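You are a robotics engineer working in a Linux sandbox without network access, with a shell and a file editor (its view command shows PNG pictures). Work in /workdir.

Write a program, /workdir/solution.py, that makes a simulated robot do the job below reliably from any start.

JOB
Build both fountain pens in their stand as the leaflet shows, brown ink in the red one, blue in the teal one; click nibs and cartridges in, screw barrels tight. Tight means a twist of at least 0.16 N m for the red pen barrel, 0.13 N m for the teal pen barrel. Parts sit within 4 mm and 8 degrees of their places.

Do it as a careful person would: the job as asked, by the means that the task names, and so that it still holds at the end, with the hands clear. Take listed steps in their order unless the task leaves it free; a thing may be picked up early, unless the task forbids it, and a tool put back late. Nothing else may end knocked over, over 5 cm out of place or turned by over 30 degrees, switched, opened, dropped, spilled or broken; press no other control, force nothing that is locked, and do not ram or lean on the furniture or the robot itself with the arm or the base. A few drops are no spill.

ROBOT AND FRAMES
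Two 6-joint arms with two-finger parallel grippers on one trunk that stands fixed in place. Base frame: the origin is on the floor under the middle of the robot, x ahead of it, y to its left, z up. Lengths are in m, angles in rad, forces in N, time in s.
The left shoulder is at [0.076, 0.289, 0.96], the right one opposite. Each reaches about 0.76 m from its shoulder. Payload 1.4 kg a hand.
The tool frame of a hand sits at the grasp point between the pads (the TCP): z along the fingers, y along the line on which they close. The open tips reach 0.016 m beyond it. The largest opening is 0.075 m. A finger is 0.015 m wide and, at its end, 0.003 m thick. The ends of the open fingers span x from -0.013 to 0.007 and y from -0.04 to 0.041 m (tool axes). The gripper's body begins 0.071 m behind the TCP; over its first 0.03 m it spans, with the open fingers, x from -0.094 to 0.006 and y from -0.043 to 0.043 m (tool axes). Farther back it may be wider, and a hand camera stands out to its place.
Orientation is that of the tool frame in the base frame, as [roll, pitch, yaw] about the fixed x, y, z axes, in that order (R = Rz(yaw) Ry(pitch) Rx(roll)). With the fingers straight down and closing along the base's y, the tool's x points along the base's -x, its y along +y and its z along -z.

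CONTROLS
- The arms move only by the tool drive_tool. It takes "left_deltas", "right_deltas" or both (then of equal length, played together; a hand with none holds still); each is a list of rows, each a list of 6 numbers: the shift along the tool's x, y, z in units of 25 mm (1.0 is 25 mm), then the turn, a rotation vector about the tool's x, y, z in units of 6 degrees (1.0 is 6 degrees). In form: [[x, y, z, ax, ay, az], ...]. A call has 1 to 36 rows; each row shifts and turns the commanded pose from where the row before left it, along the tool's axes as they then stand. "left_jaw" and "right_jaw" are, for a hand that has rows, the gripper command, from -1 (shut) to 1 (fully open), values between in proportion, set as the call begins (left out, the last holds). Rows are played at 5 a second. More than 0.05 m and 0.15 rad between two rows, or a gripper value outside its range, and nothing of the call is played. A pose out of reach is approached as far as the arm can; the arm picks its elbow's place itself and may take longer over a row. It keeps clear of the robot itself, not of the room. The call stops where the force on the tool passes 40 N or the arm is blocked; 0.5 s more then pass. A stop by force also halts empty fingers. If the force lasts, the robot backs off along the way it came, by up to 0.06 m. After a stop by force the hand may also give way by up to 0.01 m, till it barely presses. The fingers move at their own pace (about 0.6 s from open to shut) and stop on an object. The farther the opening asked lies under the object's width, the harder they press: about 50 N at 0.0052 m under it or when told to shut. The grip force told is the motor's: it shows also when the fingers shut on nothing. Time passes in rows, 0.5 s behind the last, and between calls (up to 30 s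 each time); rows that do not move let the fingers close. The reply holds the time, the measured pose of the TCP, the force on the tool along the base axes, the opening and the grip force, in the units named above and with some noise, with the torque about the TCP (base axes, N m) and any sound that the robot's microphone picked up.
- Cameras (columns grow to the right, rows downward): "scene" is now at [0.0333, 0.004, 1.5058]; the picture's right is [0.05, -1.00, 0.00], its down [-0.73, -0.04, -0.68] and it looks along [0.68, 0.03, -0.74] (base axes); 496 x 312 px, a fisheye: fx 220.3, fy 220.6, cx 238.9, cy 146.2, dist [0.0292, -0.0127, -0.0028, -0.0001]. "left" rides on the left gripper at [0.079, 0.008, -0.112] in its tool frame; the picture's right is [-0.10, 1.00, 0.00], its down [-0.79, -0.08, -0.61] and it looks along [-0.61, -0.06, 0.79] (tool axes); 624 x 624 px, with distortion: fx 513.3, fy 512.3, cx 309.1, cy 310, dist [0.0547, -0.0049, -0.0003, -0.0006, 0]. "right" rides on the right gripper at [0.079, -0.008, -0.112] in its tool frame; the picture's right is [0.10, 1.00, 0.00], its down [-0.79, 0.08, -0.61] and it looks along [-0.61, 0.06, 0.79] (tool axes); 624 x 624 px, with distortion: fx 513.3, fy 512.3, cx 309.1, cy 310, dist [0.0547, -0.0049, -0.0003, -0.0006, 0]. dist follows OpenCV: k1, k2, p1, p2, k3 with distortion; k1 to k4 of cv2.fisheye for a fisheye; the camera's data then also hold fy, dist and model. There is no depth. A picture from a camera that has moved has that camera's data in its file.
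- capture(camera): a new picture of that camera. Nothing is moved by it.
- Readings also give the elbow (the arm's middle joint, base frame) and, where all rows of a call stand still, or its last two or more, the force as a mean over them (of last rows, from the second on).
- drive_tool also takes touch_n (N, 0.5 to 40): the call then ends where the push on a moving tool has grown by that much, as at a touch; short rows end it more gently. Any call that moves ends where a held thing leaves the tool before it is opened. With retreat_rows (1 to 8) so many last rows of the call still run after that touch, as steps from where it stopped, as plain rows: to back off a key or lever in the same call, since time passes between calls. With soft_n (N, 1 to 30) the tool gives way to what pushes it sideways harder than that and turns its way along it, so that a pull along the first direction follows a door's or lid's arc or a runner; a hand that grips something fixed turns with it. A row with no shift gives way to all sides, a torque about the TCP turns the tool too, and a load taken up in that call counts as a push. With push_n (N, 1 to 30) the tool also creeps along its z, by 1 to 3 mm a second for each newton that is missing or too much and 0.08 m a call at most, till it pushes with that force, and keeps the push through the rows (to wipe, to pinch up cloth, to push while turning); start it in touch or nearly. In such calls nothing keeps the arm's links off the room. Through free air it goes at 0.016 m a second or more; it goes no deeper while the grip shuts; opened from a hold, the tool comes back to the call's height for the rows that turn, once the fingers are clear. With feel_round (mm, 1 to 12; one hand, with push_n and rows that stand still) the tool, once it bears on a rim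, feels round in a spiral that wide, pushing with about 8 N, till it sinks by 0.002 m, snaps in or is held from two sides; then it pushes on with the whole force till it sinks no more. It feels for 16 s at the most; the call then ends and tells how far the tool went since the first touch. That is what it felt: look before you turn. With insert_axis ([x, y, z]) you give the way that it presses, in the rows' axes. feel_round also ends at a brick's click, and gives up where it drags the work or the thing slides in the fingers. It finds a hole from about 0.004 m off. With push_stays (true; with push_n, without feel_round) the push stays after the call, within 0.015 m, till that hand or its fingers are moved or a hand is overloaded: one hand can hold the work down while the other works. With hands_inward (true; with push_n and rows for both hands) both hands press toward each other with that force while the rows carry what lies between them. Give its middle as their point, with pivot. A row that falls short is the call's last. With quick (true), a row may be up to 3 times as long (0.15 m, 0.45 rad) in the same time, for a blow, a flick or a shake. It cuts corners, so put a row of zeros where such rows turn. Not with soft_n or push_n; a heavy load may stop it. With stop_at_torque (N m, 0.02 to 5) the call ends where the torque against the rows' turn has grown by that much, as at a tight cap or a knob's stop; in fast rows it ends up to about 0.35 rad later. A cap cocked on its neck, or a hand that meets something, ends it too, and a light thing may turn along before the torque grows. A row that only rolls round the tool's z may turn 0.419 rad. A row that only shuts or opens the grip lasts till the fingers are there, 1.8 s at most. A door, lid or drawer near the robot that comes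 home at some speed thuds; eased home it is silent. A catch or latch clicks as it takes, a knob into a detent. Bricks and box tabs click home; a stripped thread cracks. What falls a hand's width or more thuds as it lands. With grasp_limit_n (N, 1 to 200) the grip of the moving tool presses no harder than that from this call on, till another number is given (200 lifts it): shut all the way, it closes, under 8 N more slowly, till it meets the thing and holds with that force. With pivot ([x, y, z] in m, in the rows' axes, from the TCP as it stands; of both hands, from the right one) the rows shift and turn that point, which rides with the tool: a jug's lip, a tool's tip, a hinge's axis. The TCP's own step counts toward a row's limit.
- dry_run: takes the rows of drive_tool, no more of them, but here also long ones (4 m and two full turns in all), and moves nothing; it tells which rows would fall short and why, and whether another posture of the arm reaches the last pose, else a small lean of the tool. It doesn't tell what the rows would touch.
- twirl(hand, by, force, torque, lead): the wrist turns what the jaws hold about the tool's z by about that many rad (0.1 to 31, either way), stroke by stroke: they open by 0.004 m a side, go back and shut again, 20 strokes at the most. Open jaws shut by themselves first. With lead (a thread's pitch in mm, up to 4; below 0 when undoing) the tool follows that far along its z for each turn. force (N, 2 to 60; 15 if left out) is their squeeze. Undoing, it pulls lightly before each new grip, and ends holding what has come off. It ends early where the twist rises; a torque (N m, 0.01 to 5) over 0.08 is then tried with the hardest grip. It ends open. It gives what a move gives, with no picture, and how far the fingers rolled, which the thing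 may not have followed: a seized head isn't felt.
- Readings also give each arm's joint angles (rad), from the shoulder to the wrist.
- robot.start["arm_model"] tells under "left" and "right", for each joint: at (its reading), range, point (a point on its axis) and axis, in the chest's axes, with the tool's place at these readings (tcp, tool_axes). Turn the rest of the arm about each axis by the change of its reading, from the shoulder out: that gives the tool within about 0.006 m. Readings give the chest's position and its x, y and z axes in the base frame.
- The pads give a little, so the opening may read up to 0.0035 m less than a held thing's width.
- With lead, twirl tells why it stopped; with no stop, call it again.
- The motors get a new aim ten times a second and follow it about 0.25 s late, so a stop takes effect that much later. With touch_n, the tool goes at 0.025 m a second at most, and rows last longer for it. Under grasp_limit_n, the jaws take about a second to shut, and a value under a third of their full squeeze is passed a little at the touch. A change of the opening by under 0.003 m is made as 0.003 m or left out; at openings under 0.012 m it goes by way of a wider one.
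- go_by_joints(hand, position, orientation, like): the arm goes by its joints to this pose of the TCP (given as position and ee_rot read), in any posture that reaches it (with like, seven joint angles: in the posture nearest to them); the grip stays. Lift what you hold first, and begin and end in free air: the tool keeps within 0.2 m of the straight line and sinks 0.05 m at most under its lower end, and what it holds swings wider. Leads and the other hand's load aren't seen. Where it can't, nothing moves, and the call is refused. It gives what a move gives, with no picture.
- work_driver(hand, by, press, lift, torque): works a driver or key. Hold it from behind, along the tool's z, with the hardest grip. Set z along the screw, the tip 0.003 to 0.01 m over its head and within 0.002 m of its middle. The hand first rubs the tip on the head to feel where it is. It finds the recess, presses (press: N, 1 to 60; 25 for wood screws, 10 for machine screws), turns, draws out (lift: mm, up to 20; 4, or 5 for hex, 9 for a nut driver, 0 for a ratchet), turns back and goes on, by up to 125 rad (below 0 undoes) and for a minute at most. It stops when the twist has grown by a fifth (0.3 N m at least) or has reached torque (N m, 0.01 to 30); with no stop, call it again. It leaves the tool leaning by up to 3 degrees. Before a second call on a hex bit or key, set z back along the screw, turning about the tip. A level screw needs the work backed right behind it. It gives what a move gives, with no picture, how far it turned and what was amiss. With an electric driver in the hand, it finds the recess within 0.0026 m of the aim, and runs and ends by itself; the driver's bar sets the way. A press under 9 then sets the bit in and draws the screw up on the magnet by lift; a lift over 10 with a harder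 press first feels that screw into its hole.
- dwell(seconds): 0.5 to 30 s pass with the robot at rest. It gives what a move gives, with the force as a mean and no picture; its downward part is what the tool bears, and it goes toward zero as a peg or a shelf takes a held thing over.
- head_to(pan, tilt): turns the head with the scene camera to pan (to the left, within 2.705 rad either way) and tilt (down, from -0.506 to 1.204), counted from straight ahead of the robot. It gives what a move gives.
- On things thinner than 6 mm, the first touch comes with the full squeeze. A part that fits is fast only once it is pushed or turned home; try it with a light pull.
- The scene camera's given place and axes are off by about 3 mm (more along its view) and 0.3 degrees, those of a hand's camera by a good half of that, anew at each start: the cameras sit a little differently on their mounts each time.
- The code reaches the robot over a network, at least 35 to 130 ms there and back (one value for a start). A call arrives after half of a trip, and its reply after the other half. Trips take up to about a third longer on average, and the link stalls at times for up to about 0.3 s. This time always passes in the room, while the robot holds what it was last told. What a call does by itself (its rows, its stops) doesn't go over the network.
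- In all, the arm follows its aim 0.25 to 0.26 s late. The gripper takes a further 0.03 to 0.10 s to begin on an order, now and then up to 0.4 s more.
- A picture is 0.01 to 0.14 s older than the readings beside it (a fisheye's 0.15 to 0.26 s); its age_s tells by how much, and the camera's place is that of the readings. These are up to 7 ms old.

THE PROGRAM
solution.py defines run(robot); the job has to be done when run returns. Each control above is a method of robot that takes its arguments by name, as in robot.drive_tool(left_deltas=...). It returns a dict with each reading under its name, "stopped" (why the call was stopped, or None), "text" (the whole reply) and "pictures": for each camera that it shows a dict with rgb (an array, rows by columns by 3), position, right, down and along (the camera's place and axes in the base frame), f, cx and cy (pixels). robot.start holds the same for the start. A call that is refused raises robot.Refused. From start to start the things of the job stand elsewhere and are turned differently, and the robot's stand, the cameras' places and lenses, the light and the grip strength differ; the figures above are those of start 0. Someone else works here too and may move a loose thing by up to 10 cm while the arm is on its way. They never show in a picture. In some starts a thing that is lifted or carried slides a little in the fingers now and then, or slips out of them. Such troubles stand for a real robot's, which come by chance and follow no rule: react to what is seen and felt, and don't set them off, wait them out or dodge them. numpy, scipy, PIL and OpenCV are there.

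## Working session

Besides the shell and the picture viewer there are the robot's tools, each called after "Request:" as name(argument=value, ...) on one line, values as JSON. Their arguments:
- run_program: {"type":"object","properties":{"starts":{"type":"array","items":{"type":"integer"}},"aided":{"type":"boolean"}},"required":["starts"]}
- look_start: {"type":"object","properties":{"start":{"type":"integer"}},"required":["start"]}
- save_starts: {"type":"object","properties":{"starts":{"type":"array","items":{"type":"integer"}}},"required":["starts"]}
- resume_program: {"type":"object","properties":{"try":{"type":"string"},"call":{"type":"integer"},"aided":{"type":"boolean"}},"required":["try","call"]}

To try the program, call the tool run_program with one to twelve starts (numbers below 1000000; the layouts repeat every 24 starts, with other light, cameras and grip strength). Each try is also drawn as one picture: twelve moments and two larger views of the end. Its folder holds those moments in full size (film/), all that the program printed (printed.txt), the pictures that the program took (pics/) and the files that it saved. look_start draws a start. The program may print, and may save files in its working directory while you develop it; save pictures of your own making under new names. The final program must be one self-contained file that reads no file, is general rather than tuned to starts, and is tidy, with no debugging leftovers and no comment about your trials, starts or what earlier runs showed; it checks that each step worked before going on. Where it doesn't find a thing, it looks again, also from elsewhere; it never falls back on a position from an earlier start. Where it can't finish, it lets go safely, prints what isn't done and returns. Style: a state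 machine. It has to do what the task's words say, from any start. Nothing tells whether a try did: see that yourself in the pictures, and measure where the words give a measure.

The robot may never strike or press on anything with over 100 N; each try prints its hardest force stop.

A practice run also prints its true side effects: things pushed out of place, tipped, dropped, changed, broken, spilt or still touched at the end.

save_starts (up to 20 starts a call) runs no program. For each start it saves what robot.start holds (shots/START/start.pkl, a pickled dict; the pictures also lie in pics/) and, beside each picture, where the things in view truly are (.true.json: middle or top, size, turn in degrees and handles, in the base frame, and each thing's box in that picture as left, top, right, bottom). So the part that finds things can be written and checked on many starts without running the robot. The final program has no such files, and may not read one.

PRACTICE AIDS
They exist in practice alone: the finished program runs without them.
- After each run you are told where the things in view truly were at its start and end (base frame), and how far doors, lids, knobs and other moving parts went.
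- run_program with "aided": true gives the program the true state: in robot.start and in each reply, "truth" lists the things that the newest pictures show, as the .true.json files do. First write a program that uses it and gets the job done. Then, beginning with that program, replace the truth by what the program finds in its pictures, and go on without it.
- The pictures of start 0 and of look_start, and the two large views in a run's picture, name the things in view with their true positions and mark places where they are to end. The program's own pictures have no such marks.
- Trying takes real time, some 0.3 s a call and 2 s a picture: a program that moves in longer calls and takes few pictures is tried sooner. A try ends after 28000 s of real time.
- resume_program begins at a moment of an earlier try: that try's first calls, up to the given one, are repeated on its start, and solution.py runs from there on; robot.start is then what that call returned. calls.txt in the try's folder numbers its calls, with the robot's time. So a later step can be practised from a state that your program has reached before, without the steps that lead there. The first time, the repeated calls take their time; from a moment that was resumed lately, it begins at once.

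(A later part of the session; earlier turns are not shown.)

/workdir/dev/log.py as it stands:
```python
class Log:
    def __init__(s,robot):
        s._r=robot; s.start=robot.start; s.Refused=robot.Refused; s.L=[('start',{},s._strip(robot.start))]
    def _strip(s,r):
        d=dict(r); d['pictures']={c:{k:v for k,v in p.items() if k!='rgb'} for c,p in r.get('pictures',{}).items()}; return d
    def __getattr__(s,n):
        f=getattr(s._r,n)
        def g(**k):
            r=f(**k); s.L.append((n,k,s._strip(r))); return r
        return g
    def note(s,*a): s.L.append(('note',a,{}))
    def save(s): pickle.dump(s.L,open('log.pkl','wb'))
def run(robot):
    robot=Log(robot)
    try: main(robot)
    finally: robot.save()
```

```bash
cd /workdir; ls dev dev/src; wc -l dev/src/*
```

```text
dev:
bj.sh
bs.py
build.sh
bx.sh
col.py
col2.py
d16.py
data.py
dbg.py
e1.py
e2.py
e3.py
e4.py
hz.py
j.py
j2.py
k0.py
keep.pkl
kin.py
lab.py
lay.py
lead.py
leaf.pkl
lib.py
log.py
m.png
m0.png
m1.png
mk.sh
mont.py
old
om.py
pair.npy
sim.py
src
t.py
t2.py
t3.py
t4.py
t5.py
t6.py
tab.pkl
tip0.py
tip1.py
top.py
two.py
two2.py
two3.pkl
two3.py
vis0.py
x0.py
x1.py
x2.py
x3.py
x4.py
x5.py
x6.py
x7.py
xj.py
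y1.py
y2.py
z.py

dev/src:
a_geom.py
b1_shapes.py
b2_parts.py
c_vision.py
d_world.py
e_rig.py
f1_plan.py
f2_kinds.py
g_find.py
h_grips.py
i_bench.py
j_job.py
   188 dev/src/a_geom.py
   185 dev/src/b1_shapes.py
    71 dev/src/b2_parts.py
   136 dev/src/c_vision.py
   419 dev/src/d_world.py
   233 dev/src/e_rig.py
   182 dev/src/f1_plan.py
    46 dev/src/f2_kinds.py
   143 dev/src/g_find.py
   261 dev/src/h_grips.py
   125 dev/src/i_bench.py
   495 dev/src/j_job.py
  2484 total
```

```bash
cd /workdir/dev; cat src/j_job.py; cat bj.sh; cat xj.py
```

```text
# ---------------------------------------------------------------------------------------------
# The job
# ---------------------------------------------------------------------------------------------

HEAD_VIEWS = ((0.0, 1.0), (0.25, 1.15), (-0.25, 0.85), (0.5, 0.9), (-0.5, 1.1))
MOST_TROUBLES = 9
PRESS_FORCES = (5, 9, 13, 16, 19, 22, 25, 28, 31)
MOST_LEAD = 0.105
TIGHT = {RED: 0.16, TEAL: 0.13}
MOST_TURNS = 6


class Job:
    """The state machine. Each state does one step, checks it, and returns the next state."""

    def __init__(self, robot):
        self.rig = Rig(robot)
        self.world = self.rig.world
        self.bench = Bench(self.world)
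        self.part = self.view = self.screwing = None
        self.last_seen = {}
        self.troubles = 0

    def run(self):
        state = self.survey
        while state:
            try:
                state = state()
            except Trouble as trouble:
                print(f"{self.part.name if self.part else 'table'}: {trouble}")
                self.troubles += 1
                if self.part:
                    self.part.troubles += 1
                state = self.recover if self.troubles < 4 * MOST_TROUBLES and state != self.finish else None
        self.report()

    # States

    def survey(self):
        """Takes the arms out of the way and finds the big things."""
        for hand in sorted(HANDS, key=lambda hand: self.world.tool(hand).p[0]):
            self.rig.park(hand)
        for pan, tilt in HEAD_VIEWS:
            if self.bench.survey(self.rig.head_picture(pan, tilt)):
                break
        else:
            raise Trouble("the stand, the holders and the leaflet are not all to be seen")
        for part in self.bench.parts:
            if part.parent is None and (part.local is not None or part.kind is NIB):
                self.lose(part)
                self.bench.find_lying(self.bench.overview, part)
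        return self.choose

    def choose(self):
        """Takes the parts in the leaflet's order; within a step, the farther pen comes first."""
        kinds = (CAP, NIB, INK, BARREL)
        parts = sorted(self.bench.parts, key=lambda part: (kinds.index(part.kind), -self.socket(part)[0]))
        due = [part for part in parts if not part.done and part.troubles < MOST_TROUBLES
               and all(other.done for other in parts[:parts.index(part)] if other.cap is part.cap)]
        held = [part for part in parts if part.held]
        self.part = (held + due + [None])[0]
        if self.part is None:
            return self.finish
        if self.part.held:
            return self.insert if self.part in due else self.lay
        if self.part.local is None:
            return self.find
        return self.check if self.part.parent is self.part.base else self.pick

    def find(self):
        """Looks for a part whose place is not known: with the head, then with the hands, all over the table."""
        part, world, bench = self.part, self.world, self.bench
        for pan, tilt in HEAD_VIEWS[1:3]:
            if bench.find_lying(self.rig.head_picture(pan, tilt), part) and part.troubles % 3 != 2:
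                return self.pick
            world.forget(part)
        places = [part.place(world).along(part.shape.length / 2)]
        places += [world.pose(part.holder) @ part.kind.slot.along(0.03)] if part.holder else []
        spots = bench.search_spots()
        places += list(spots[np.argsort(norm(spots - self.last_seen.get(part, places[0])))])
        for place in places:
            hand = min(HANDS, key=lambda hand: norm(place - arm_base(hand)))
            if self.watch(hand, place[None], lambda sight: -sight[2], distances=(0.27, 0.33)):
                if bench.find_standing(self.view, part) or bench.find_lying(self.view, part):
                    return self.choose
        part.troubles += 3
        raise Trouble("it is nowhere to be seen")

    def pick(self):
        part = self.part
        grip = self.choose_grip(part)
        self.approach(part, grip)
        if part.parent is None:
            better = self.choose_grip(part, like=grip)
            if better is not grip:
                self.approach(part, better)
            grip = better
        self.close_in(part, grip)
        self.grab(part, grip)
        self.lift(part)
        return self.insert

    def insert(self):
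        """Lines the held part up over its base, with the other hand's camera as a second eye, and lowers it in."""
        part, world, rig = self.part, self.world, self.rig
        hand, kind, helper = part.parent, part.kind, OTHER[part.parent]
        score, spin = placing_spin(world, hand, part, part.local)
        if not np.isfinite(score):
            return self.lay

        def tool(rise):
            return carrying(part.local, part.place(world, rise), spin)

        self.go(hand, tool(kind.entry + SEAT_ROOM), tool(kind.lowered))
        self.allow_slip(part)
        seen = self.look(hand)
        mouth = part.place(world, kind.entry).p
        own_sight = unit((mouth - world.tool(hand) @ world.arms[hand].mount.p) * LEVEL)
        if not self.watch(helper, mouth + np.outer([0, 0.015, 0.03], UP), lambda sight: side_view(sight, own_sight)):
            raise Trouble("the other hand finds no place to watch from")
        if not (seen.get(part.base) or self.seen.get(part.base)):
            raise Trouble(f"the {part.base.name} is not where it was")
        for attempt in range(6):
            for height in (8 * MM, 3.5 * MM) if attempt == 0 else (4 * MM,):
                rig.slide(hand, tool(kind.entry + height), free=attempt == 0)
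                self.allow_slip(part, 0.3)
                if not any([self.look(eye).get(part) for eye in (hand, helper)]):
                    raise Trouble("it is not to be seen in the fingers")
                rig.settle(hand, tool(kind.entry + height), height / 5, part.local.p, (UP, 4), tries=4)
            rig.slide(hand, tool(kind.lowered), free=False)
            self.allow_contact(part)
            self.look(helper)
            offset = part.offset(world)
            print("lowered", offset / MM)
            if offset[2] < kind.entry - 3 * MM and norm(offset[:2]) < 3.5 * MM:
                break
        else:
            rig.slide(hand, tool(kind.entry + SEAT_ROOM), free=False)
            raise Trouble("it does not find its way in")
        if kind is INK:
            return self.press
        self.release(part)
        return self.check

    def check(self):
        """Looks at a part in its base, and tells what it still needs."""
        part, world = self.part, self.world
        middle = part.place(world).along(part.shape.length - 0.015)
        seen = any([self.look(hand).get(part) for hand in HANDS if self.sees(hand, middle)])
        for hand in sorted(HANDS, key=lambda hand: norm(middle - arm_base(hand))):
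            if not seen and self.watch(hand, middle + np.outer([-0.015, 0.015], UP), side_view):
                seen = self.seen.get(part)
        if not seen:
            self.lose(part)
            raise Trouble("it is not in its place")
        rise = part.offset(world)[2]
        print("check", part.name, part.offset(world) / MM)
        if part.kind is BARREL and not part.tight:
            return self.hold
        if part.kind is BARREL and rise > 3 * MM:
            part.tight = False
            raise Trouble("it is tight, but not down")
        if rise > 3 * MM or (part.kind in (NIB, INK) and not part.clicked):
            return self.press
        part.done = True
        self.bench.put_in_base(part, 0.0, 0.1 * MM)
        print(f"The {part.name} is in.")
        return self.choose

    def press(self):
        """Presses a part straight down, harder step by step, till it clicks."""
        part, world, rig = self.part, self.world, self.rig
        if not part.held:
            grips = pressing_grips(world, part)
            if not grips:
                raise Trouble("there is no grip to press it with")
            grip = grips[part.troubles % min(3, len(grips))]
            self.approach(part, grip)
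            self.close_in(part, grip)
            self.grab(part, grip)
        hand, point = part.parent, part.local.along(part.kind.entry)
        tool = world.tool(hand)
        goal = tool.turned(rot_between(world.pose(part).axis, UP), tool @ point)
        goal = goal.shifted(np.r_[self.socket(part)[:2], part.place(world, part.kind.entry + part.kind.loose).p[2]] - goal @ point)
        outward = unit((goal.p - arm_base(hand)) * LEVEL)
        rig.sounds, pressed = "", 0
        for force in PRESS_FORCES[:2] if part.kind is CAP else PRESS_FORCES:
            aims = [rig.bearing_aim(hand, goal, point, force * (share * outward - UP)) for share in (0, 0.1, 0.2, 0.3)]
            aims = [aim for aim in aims if norm(forward(hand, aim).p - goal.p) < MOST_LEAD + 0.012]
            if not aims or "snap" in rig.sounds:
                break
            rig.send(hand, aims[:1], rest=2)
            pressed = force
            print("press", force, rig.force(hand), rig.sounds)
        part.clicked = "snap" in rig.sounds
        rig.send(hand, [rig.bearing_aim(hand, goal, point, share * pressed * -UP) for share in (0.4, 0)], rest=2)
        if part.kind is NIB and not part.clicked:
            part.clicked = self.holds_fast(part)
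        self.release(part, 0.0 if part.clicked else None)
        if part.kind is not CAP and not part.clicked:
            raise Trouble(f"it did not click under {pressed} N")
        part.troubles += part.kind is CAP
        return self.check

    def hold(self):
        """One hand takes the cap, so that the pen does not turn along with its barrel."""
        barrel, world, rig = self.part, self.world, self.rig
        plans = screwing_plans(world, barrel.cap)
        if not plans:
            raise Trouble("there is no room for both hands")
        self.screwing = plan = plans[min(3 * int(barrel.troubles), len(plans) - 1)]
        print("plan", plan.hold.hand, plan.hold.tilt / DEG, plan.hold.spin / DEG, plan.hold.height, plan.turn.tilt / DEG, plan.turn.spin / DEG, plan.turn.height, plan.angle / DEG)
        rig.park(plan.turn.hand)
        self.approach(barrel.cap, plan.hold, TURN_GAP)
        self.close_in(barrel.cap, plan.hold, TURN_GAP)
        self.shut_on(barrel.cap, plan.hold.hand)
        world.doubt(barrel.cap, 1.5 * DEG * LEVEL, 0)
        return self.reach

    def reach(self):
        """The other hand goes round the barrel. An empty stroke tells what the joints' friction reads as."""
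        barrel, plan, hand = self.part, self.screwing, self.screwing.turn.hand
        self.approach(barrel, plan.turn, TURN_GAP, alone=False)
        self.close_in(barrel, plan.turn, TURN_GAP)
        self.rig.follow(hand, self.rig.readings_for(hand, plan.stroke(self.world.pose(barrel))), rest=3)
        plan.idle_twist = self.twist()
        self.look(hand)
        return self.turn

    def turn(self):
        """One stroke. The fingers slip on the barrel before they overdo it; they squeeze harder once it is down."""
        barrel, world, rig, plan = self.part, self.world, self.rig, self.screwing
        hand, pen = plan.turn.hand, world.pose(barrel)
        rig.follow(hand, rig.readings_for(hand, plan.stroke(pen)[::-1]), gap=TURN_GAP, wait=3)
        world.doubt(barrel.cap, 0.4 * DEG * LEVEL, 0)
        world.doubt(barrel, 0, 0.5 * MM * UP)
        if self.look(hand).get(barrel) is False:
            raise Trouble("it is not to be seen between the fingers")
        pen = world.pose(barrel)
        start = plan.stroke(pen)[0]
        rig.settle(hand, start, 1.5 * MM, slack=(UP, 2), tries=2)
        rig.sounds = ""
        self.shut_on(barrel, hand, plan.squeeze)
        upright = Pose(p=np.r_[self.socket(barrel)[:2], pen.p[2] - 3 * MM])
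        rig.follow(hand, rig.readings_for(hand, plan.stroke(pen, upright)), free=False, rest=3)
        plan.felt(self.twist() - plan.idle_twist)
        print("stroke", len(plan.twists), plan.squeeze, "%.3f" % plan.twists[-1], rig.sounds, barrel.offset(world)[2] / MM, angle_between(pen.axis, UP) / DEG)
        if "crack" in rig.sounds:
            barrel.troubles = MOST_TROUBLES
            raise Trouble("its thread cracked")
        barrel.tight = plan.is_tight(TIGHT[barrel.colour])
        if not barrel.tight and len(plan.twists) * plan.angle > MOST_TURNS * 2 * np.pi:
            raise Trouble("it does not get tight")
        return self.let_go if barrel.tight else self.turn

    def let_go(self):
        barrel, plan = self.part, self.screwing
        print(f"The {barrel.name} took a twist of {plan.twists[-1]:.2f} N m.")
        for hand in (plan.turn.hand, plan.hold.hand):
            self.rig.relax(hand)
        for hand in (plan.turn.hand, plan.hold.hand):
            self.rig.jaw(hand, TURN_GAP)
            self.back_off(hand)
        self.world.doubt(barrel.cap, 1.5 * DEG * LEVEL, 0)
        self.bench.put_in_base(barrel, 0.0, 2 * MM)
        return self.check

    def lay(self):
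        """Lays the held part on a free spot, turned so that it can be taken up in a better grip."""
        part, world, rig = self.part, self.world, self.rig
        hand = part.parent
        for room in (0.06, 0.045, 0.03):
            poses = laying_poses(world, part, self.bench.free_spots(room))
            if poses:
                break
        else:
            raise Trouble("there is no place to lay it")

        def tool(height):
            return carrying(part.local, poses[0].shifted(height * UP), grip_on(part).spin)

        self.go(hand, tool(0.035), tool(0))
        self.allow_slip(part)
        self.look(hand)
        for height in (10, 5, 0, -4):
            if not rig.pressed(hand):
                rig.slide(hand, tool(height * MM), free=height > 5)
        rig.relax(hand)
        pose = world.pose(part)
        rig.jaw(hand, 2 * part.shape.radius + 14 * MM)
        middle = pose.along(part.kind.waist) * LEVEL + (TABLE + part.shape.radius) * UP
        world.put(part, None, lying_pose(middle, part.kind.waist, bearing(pose.axis)), [DEG, DEG, 8 * DEG],
                  5 * MM * LEVEL + 0.3 * MM * UP, part.shape.centre[2])
        self.back_off(hand)
        self.spot_again(hand, part)
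        part.troubles += 0.5
        return self.choose

    def recover(self):
        """Frees the fingers of what they are not carrying, backs off and looks at the table anew."""
        for hand in sorted(HANDS, key=lambda hand: -self.world.tool(hand).p[2]):
            part = next((part for part in self.bench.parts if part.parent == hand), None)
            self.rig.relax(hand)
            if part and self.rig.gap(hand) < 2.5 * MM:
                self.lose(part)
            elif part and part.offset(self.world)[2] < part.kind.entry - 3 * MM and norm(part.offset(self.world)[:2]) < 4 * MM:
                self.release(part)
            elif part:
                self.rig.slide(hand, self.world.tool(hand).shifted(0.03 * UP), free=False)
            elif self.world.tool(hand).p[2] < TABLE + 0.2:
                self.rig.jaw(hand, max(self.rig.gap(hand), TURN_GAP))
                self.back_off(hand)
        return self.survey

    def finish(self):
        for hand in HANDS:
            self.rig.park(hand)

    def report(self):
        missing = [part.name for part in self.bench.parts if not part.done]
        print("Not done: " + ", ".join(missing) if missing else "Both pens are built.")

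    # Looking

    def socket(self, part):
        return part.cap.place(self.world).p

    def look(self, hand):
        """Takes a picture with a hand's camera; gives, for each thing that should show, whether it does."""
        for part in self.bench.parts:
            if part.held and self.rig.gap(part.parent) < 2.5 * MM:
                self.lose(part)
                raise Trouble("it slipped out of the fingers")
        self.view = self.rig.picture(hand)
        self.seen = self.world.observe(self.view)
        for part in self.bench.parts:
            if part.held and self.seen.get(part) is False:
                self.allow_slip(part, 3)
                self.seen[part] = self.world.refit(self.view, part)
        return self.seen

    def sees(self, hand, point):
        seen_from = (self.world.tool(hand) @ self.world.arms[hand].mount).inv() @ point
        return seen_from[2] < 0.36 and angle_between(seen_from, UP) < 28 * DEG

    def watch(self, hand, targets, merit, **options):
        """Takes a hand's camera to where it sees the target points, and looks; False if it can't get there."""
        for tool in viewpoints(self.world, hand, targets, merit, **options)[:6]:
            if self.rig.travel(hand, tool, gap=FULL_GAP):
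                self.look(hand)
                return True
        return False

    def spot_again(self, hand, part):
        """Looks at a part that lies on the table; it may have rolled or been moved."""
        self.lose(part)
        self.look(hand)
        if not self.bench.find_lying(self.view, part):
            raise Trouble("it is not where it was")

    def lose(self, part):
        if part.local is not None:
            self.last_seen[part] = self.world.pose(part).p
        self.world.forget(part)

    def allow_slip(self, part, amount=1.0):
        self.world.doubt(part, amount * np.array([0.1, 4, 0.1]) * DEG, amount * np.array([2, 0.05, 2]) * MM)

    def allow_contact(self, part):
        self.allow_slip(part, 0.5)
        self.world.shake(part.parent, 2.0)

    # Moving

    def go(self, hand, tool, then, alone=True, **options):
        """Travels to a tool pose; the other arm is parked first if it is in the way there or at the pose after."""
        if alone and not arms_apart(self.world, hand, [tool, then]):
            self.rig.park(OTHER[hand])
        if not self.rig.travel(hand, tool, **options):
            if alone:
                self.rig.park(OTHER[hand])
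            if not self.rig.travel(hand, tool, **options):
                raise Trouble(f"the {hand} arm finds no free way")

    def choose_grip(self, part, like=None):
        """A grip with which the part can be put in, or else laid down anew; `like` is kept while it will do."""
        world, pose = self.world, self.world.pose(part)
        grips = fetching_grips(world, part)
        if not grips and is_lying(pose):
            grips = moving_grips(world, part)
        if not grips:
            raise Trouble("there is no grip on it")
        same = [grip for grip in grips if like and (grip.hand, grip.tilt) == (like.hand, like.tilt)]
        if same and np.isfinite(rate_grips(world, part, [like], [pose], 0.04)[0]):
            return like
        return grips[int(part.troubles) // 2 % min(3, len(grips))]

    def approach(self, part, grip, gap=None, alone=True):
        """Travels to a hand's breadth from the grip, and makes sure that the part is there."""
        world, hand = self.world, grip.hand
        pose = world.pose(part)
        back = 0.06 if joint_margin(world.arms[hand].read_joints(grip.tool(pose, 0.06))) > 0.05 else 0.04
        self.go(hand, grip.tool(pose, back), grip.tool(pose), alone, gap=gap or opening_for(part) + 8 * MM)
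        if part.parent is None:
            return self.spot_again(hand, part)
        block = part.parent if part.parent in self.bench.holders else self.bench.stand
        world.doubt(block, 0.3 * DEG * UP, MM * LEVEL)
        seen = self.look(hand)
        if not (seen.get(part) or seen.get(block)):
            raise Trouble(f"the {block.name} is not where it was")

    def close_in(self, part, grip, gap=None):
        """Brings the open fingers round the part, correcting by sight on the way."""
        world, rig, hand = self.world, self.rig, grip.hand
        lying, seen = part.parent is None, False
        for back, tolerance, slack in ((0.025, 1.8 * MM, 3), (0.005 if lying else 0, 1.2 * MM, 1)):
            rig.slide(hand, grip.tool(world.pose(part), back), gap=gap or opening_for(part))
            seen |= any(map(self.look(hand).get, world.family(part)))
            if not seen:
                if part.troubles >= 2 and not part.done:
                    self.lose(part)
                raise Trouble(f"the {part.name} is not to be seen before the fingers")
            goal = grip.tool(world.pose(part), back)
            if rig.settle(hand, goal, tolerance, slack=(goal.axis, slack), tries=3) > 5 * MM:
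                raise Trouble("the fingers do not get to their place")
        if lying and not rig.pressed(hand):
            rig.slide(hand, grip.tool(world.pose(part), -0.003), free=False)

    def shut_on(self, part, hand, squeeze=FULL_SQUEEZE):
        self.rig.jaw(hand, 0, squeeze)
        width = (self.rig.gap(hand) + 1.4 * MM) / (2 * part.shape.radius)
        if not (0.55 < width < 1.4 if part.parent is None else abs(width - 1) * part.shape.radius < 1.2 * MM):
            raise Trouble(f"the {hand} fingers closed to {self.rig.gap(hand) / MM:.1f} mm")

    def grab(self, part, grip):
        world, hand = self.world, grip.hand
        self.shut_on(part, hand)
        part.local = part.local.turned(rot_z(grip.skew), part.local.along(grip.height))
        world.hand_over(part, hand, grip.height)
        world.doubt(part, 3 * DEG, np.array([1, 3, 1.5]) * MM)
        for height in (grip.height - 0.01, grip.height + 0.01):
            world.constrain(part, height, EY, 0, 0.2 * MM)
        world.doubt(part, 0.3 * grip.skew, 0.005 * grip.skew)

    def lift(self, part):
        hand = part.parent
        self.rig.slide(hand, self.world.tool(hand).shifted(0.04 * UP), free=False)
        self.allow_slip(part)
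        if self.look(hand).get(part) is False:
            raise Trouble("it is not to be seen in the fingers")

    def release(self, part, rise=None):
        """Lets go of a part that stands in its base."""
        hand = part.parent
        self.rig.relax(hand)
        self.rig.jaw(hand, 2 * part.shape.radius + 16 * MM)
        self.bench.put_in_base(part, part.kind.loose if rise is None else rise, 4 * MM)
        if part.kind is not CAP:
            self.world.doubt(part.cap, DEG * LEVEL, 0)
        self.back_off(hand)

    def back_off(self, hand):
        tool = self.world.tool(hand)
        for way in (-tool.axis, unit(UP - tool.axis), UP):
            if joint_margin(self.world.arms[hand].read_joints(tool.shifted(0.05 * way))) > 0:
                return self.rig.slide(hand, tool.shifted(0.05 * way), free=False)

    def holds_fast(self, nib):
        """A light pull: a nib section that has clicked in lifts its cap along."""
        world, hand = self.world, nib.parent
        start = world.tool(hand)
        self.rig.slide(hand, start.shifted(0.01 * UP), free=False)
        world.doubt(nib.cap, DEG * LEVEL, 6 * MM * UP)
        self.allow_contact(nib)
        self.watch(OTHER[hand], nib.cap.place(world).p + np.outer([0.04, 0.07], UP), side_view)
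        lifted, gap = nib.cap.offset(world)[2], nib.offset(world)[2]
        print("pull", lifted / MM, gap / MM)
        self.rig.slide(hand, start, free=False)
        self.bench.put_in_base(nib.cap, 0.0, 0.1 * MM)
        return lifted > 4 * MM and gap < 2 * MM

    def twist(self):
        """The twist between the two hands about the pen's axis, as read."""
        pen, plan = self.world.pose(self.part), self.screwing
        return (self.rig.twist_on(plan.turn.hand, pen) - self.rig.twist_on(plan.hold.hand, pen)) / 2


def side_view(sight, other_sight=None):
    """Rates a line of sight: best is one from the side and, if another is given, across that."""
    across = 1 if other_sight is None else norm(np.cross(sight, other_sight))
    return 1.5 * across * (1 - 0.5 * sight[2] ** 2) - 2 * max(0, 0.3 + sight[2])


def run(robot):
    Job(robot).run()
#!/bin/bash
cd /workdir/dev; ./mk.sh; cat lib.py xj.py "$@" log.py > ../solution.py; python3 -m py_compile ../solution.py; rm -rf ../__pycache__
import pickle,time,traceback
np.set_printoptions(precision=2,suppress=True,linewidth=170)
DONE=[]; LOOSE=[]; STOP=None
class Dev(Job):
    def __init__(s,robot):
        s.robot=robot; s.n=0; s.dump=[]; s.truth={}; s.shim=True; s.t0=time.process_time()
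        Job.__init__(s,robot)
        for name in('survey','choose','find','pick','insert','check','press','hold','reach','let_go','lay','recover','finish'):
            def wrap_(f,name=name):
                def g():
                    if name!='choose': print('== %s %s  call %d t %.0f cpu %.0f'%(name,s.part.name if s.part else '',s.calls(),s.rig.reply['t'],time.process_time()-s.t0))
                    if STOP and STOP(s,name): raise KeyboardInterrupt
                    r=f()
                    if name=='survey' and s.shim: s.apply_shim()
                    return r
                return g
            setattr(s,name,wrap_(getattr(s,name)))
    def calls(s): return len([1 for l in s.robot.L if l[0] not in('note','start')])
    def apply_shim(s):
        s.shim=False
        for p in s.bench.parts:
            if p.name in DONE: s.bench.put_in_base(p,0,.1*MM); p.done=p.clicked=p.tight=True
            if p.name in LOOSE: s.bench.put_in_base(p,p.kind.loose,3*MM)
        for t in s.world.things: print('   ',t.name,s.world.pose(t).p*1000,'%.0f'%(bearing(s.world.pose(t).R[:,2 if t.parent is None and isinstance(t,Part) else 0])/DEG))
    def tr(s):
        for l in s.robot.L[-6:]:
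            for t in l[2].get('truth',[]): s.truth[t['name']]=t
    def tell(s,*names):
        s.tr(); return ' '.join('%s'%(t and (t['centre'],t['yaw'],t['tilt']),) for n in names for t in[s.truth.get(n)])
    def look(s,h):
        w=s.world; T0=w.tool(h); seen=Job.look(s,h); T1=w.tool(h); s.n+=1; v=s.view
        print('  look',s.n,h[0],'d',((T1.p-T0.p)/MM).round(1),' '.join('%s:%d'%(''.join(x[:3] for x in k.name.split()[:2]),100*k.share) for k in seen))
        im=np.clip(v.image[:,:,::-1],0,255).astype(np.uint8).copy(); e=w.edges(v,w.things)
        if len(e):
            sh,f=v.find_edges(e,2.0)
            for u,d,k in zip(e.uv,sh,f): cv2.circle(im,tuple(np.round(u*8).astype(int)),6,(0,255,0) if k and abs(d)<1.3 else (255,0,255),-1,cv2.LINE_AA,3)
        im=im[::-1,::-1].copy(); cv2.putText(im,'%d %s'%(s.n,h),(5,25),0,0.8,(0,255,255),2); cv2.imwrite('o%03d.jpg'%s.n,im)
        s.dump.append((s.n,h,s.calls(),w.eye(v).R,w.eye(v).p,[(k.name,w.pose(k).R,w.pose(k).p,getattr(k,'share',0) if seen.get(k) else 0) for k in w.things],{a:(w.tool(a).R,w.tool(a).p,s.rig.gap(a)) for a in HANDS}))
        return seen
def main(robot):
    job=JOB(robot)
    try: job.run()
    except KeyboardInterrupt: print('stopped')
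    except Exception: print(traceback.format_exc())
    finally: pickle.dump(job.dump,open('dump.pkl','wb'))
JOB=Dev
```

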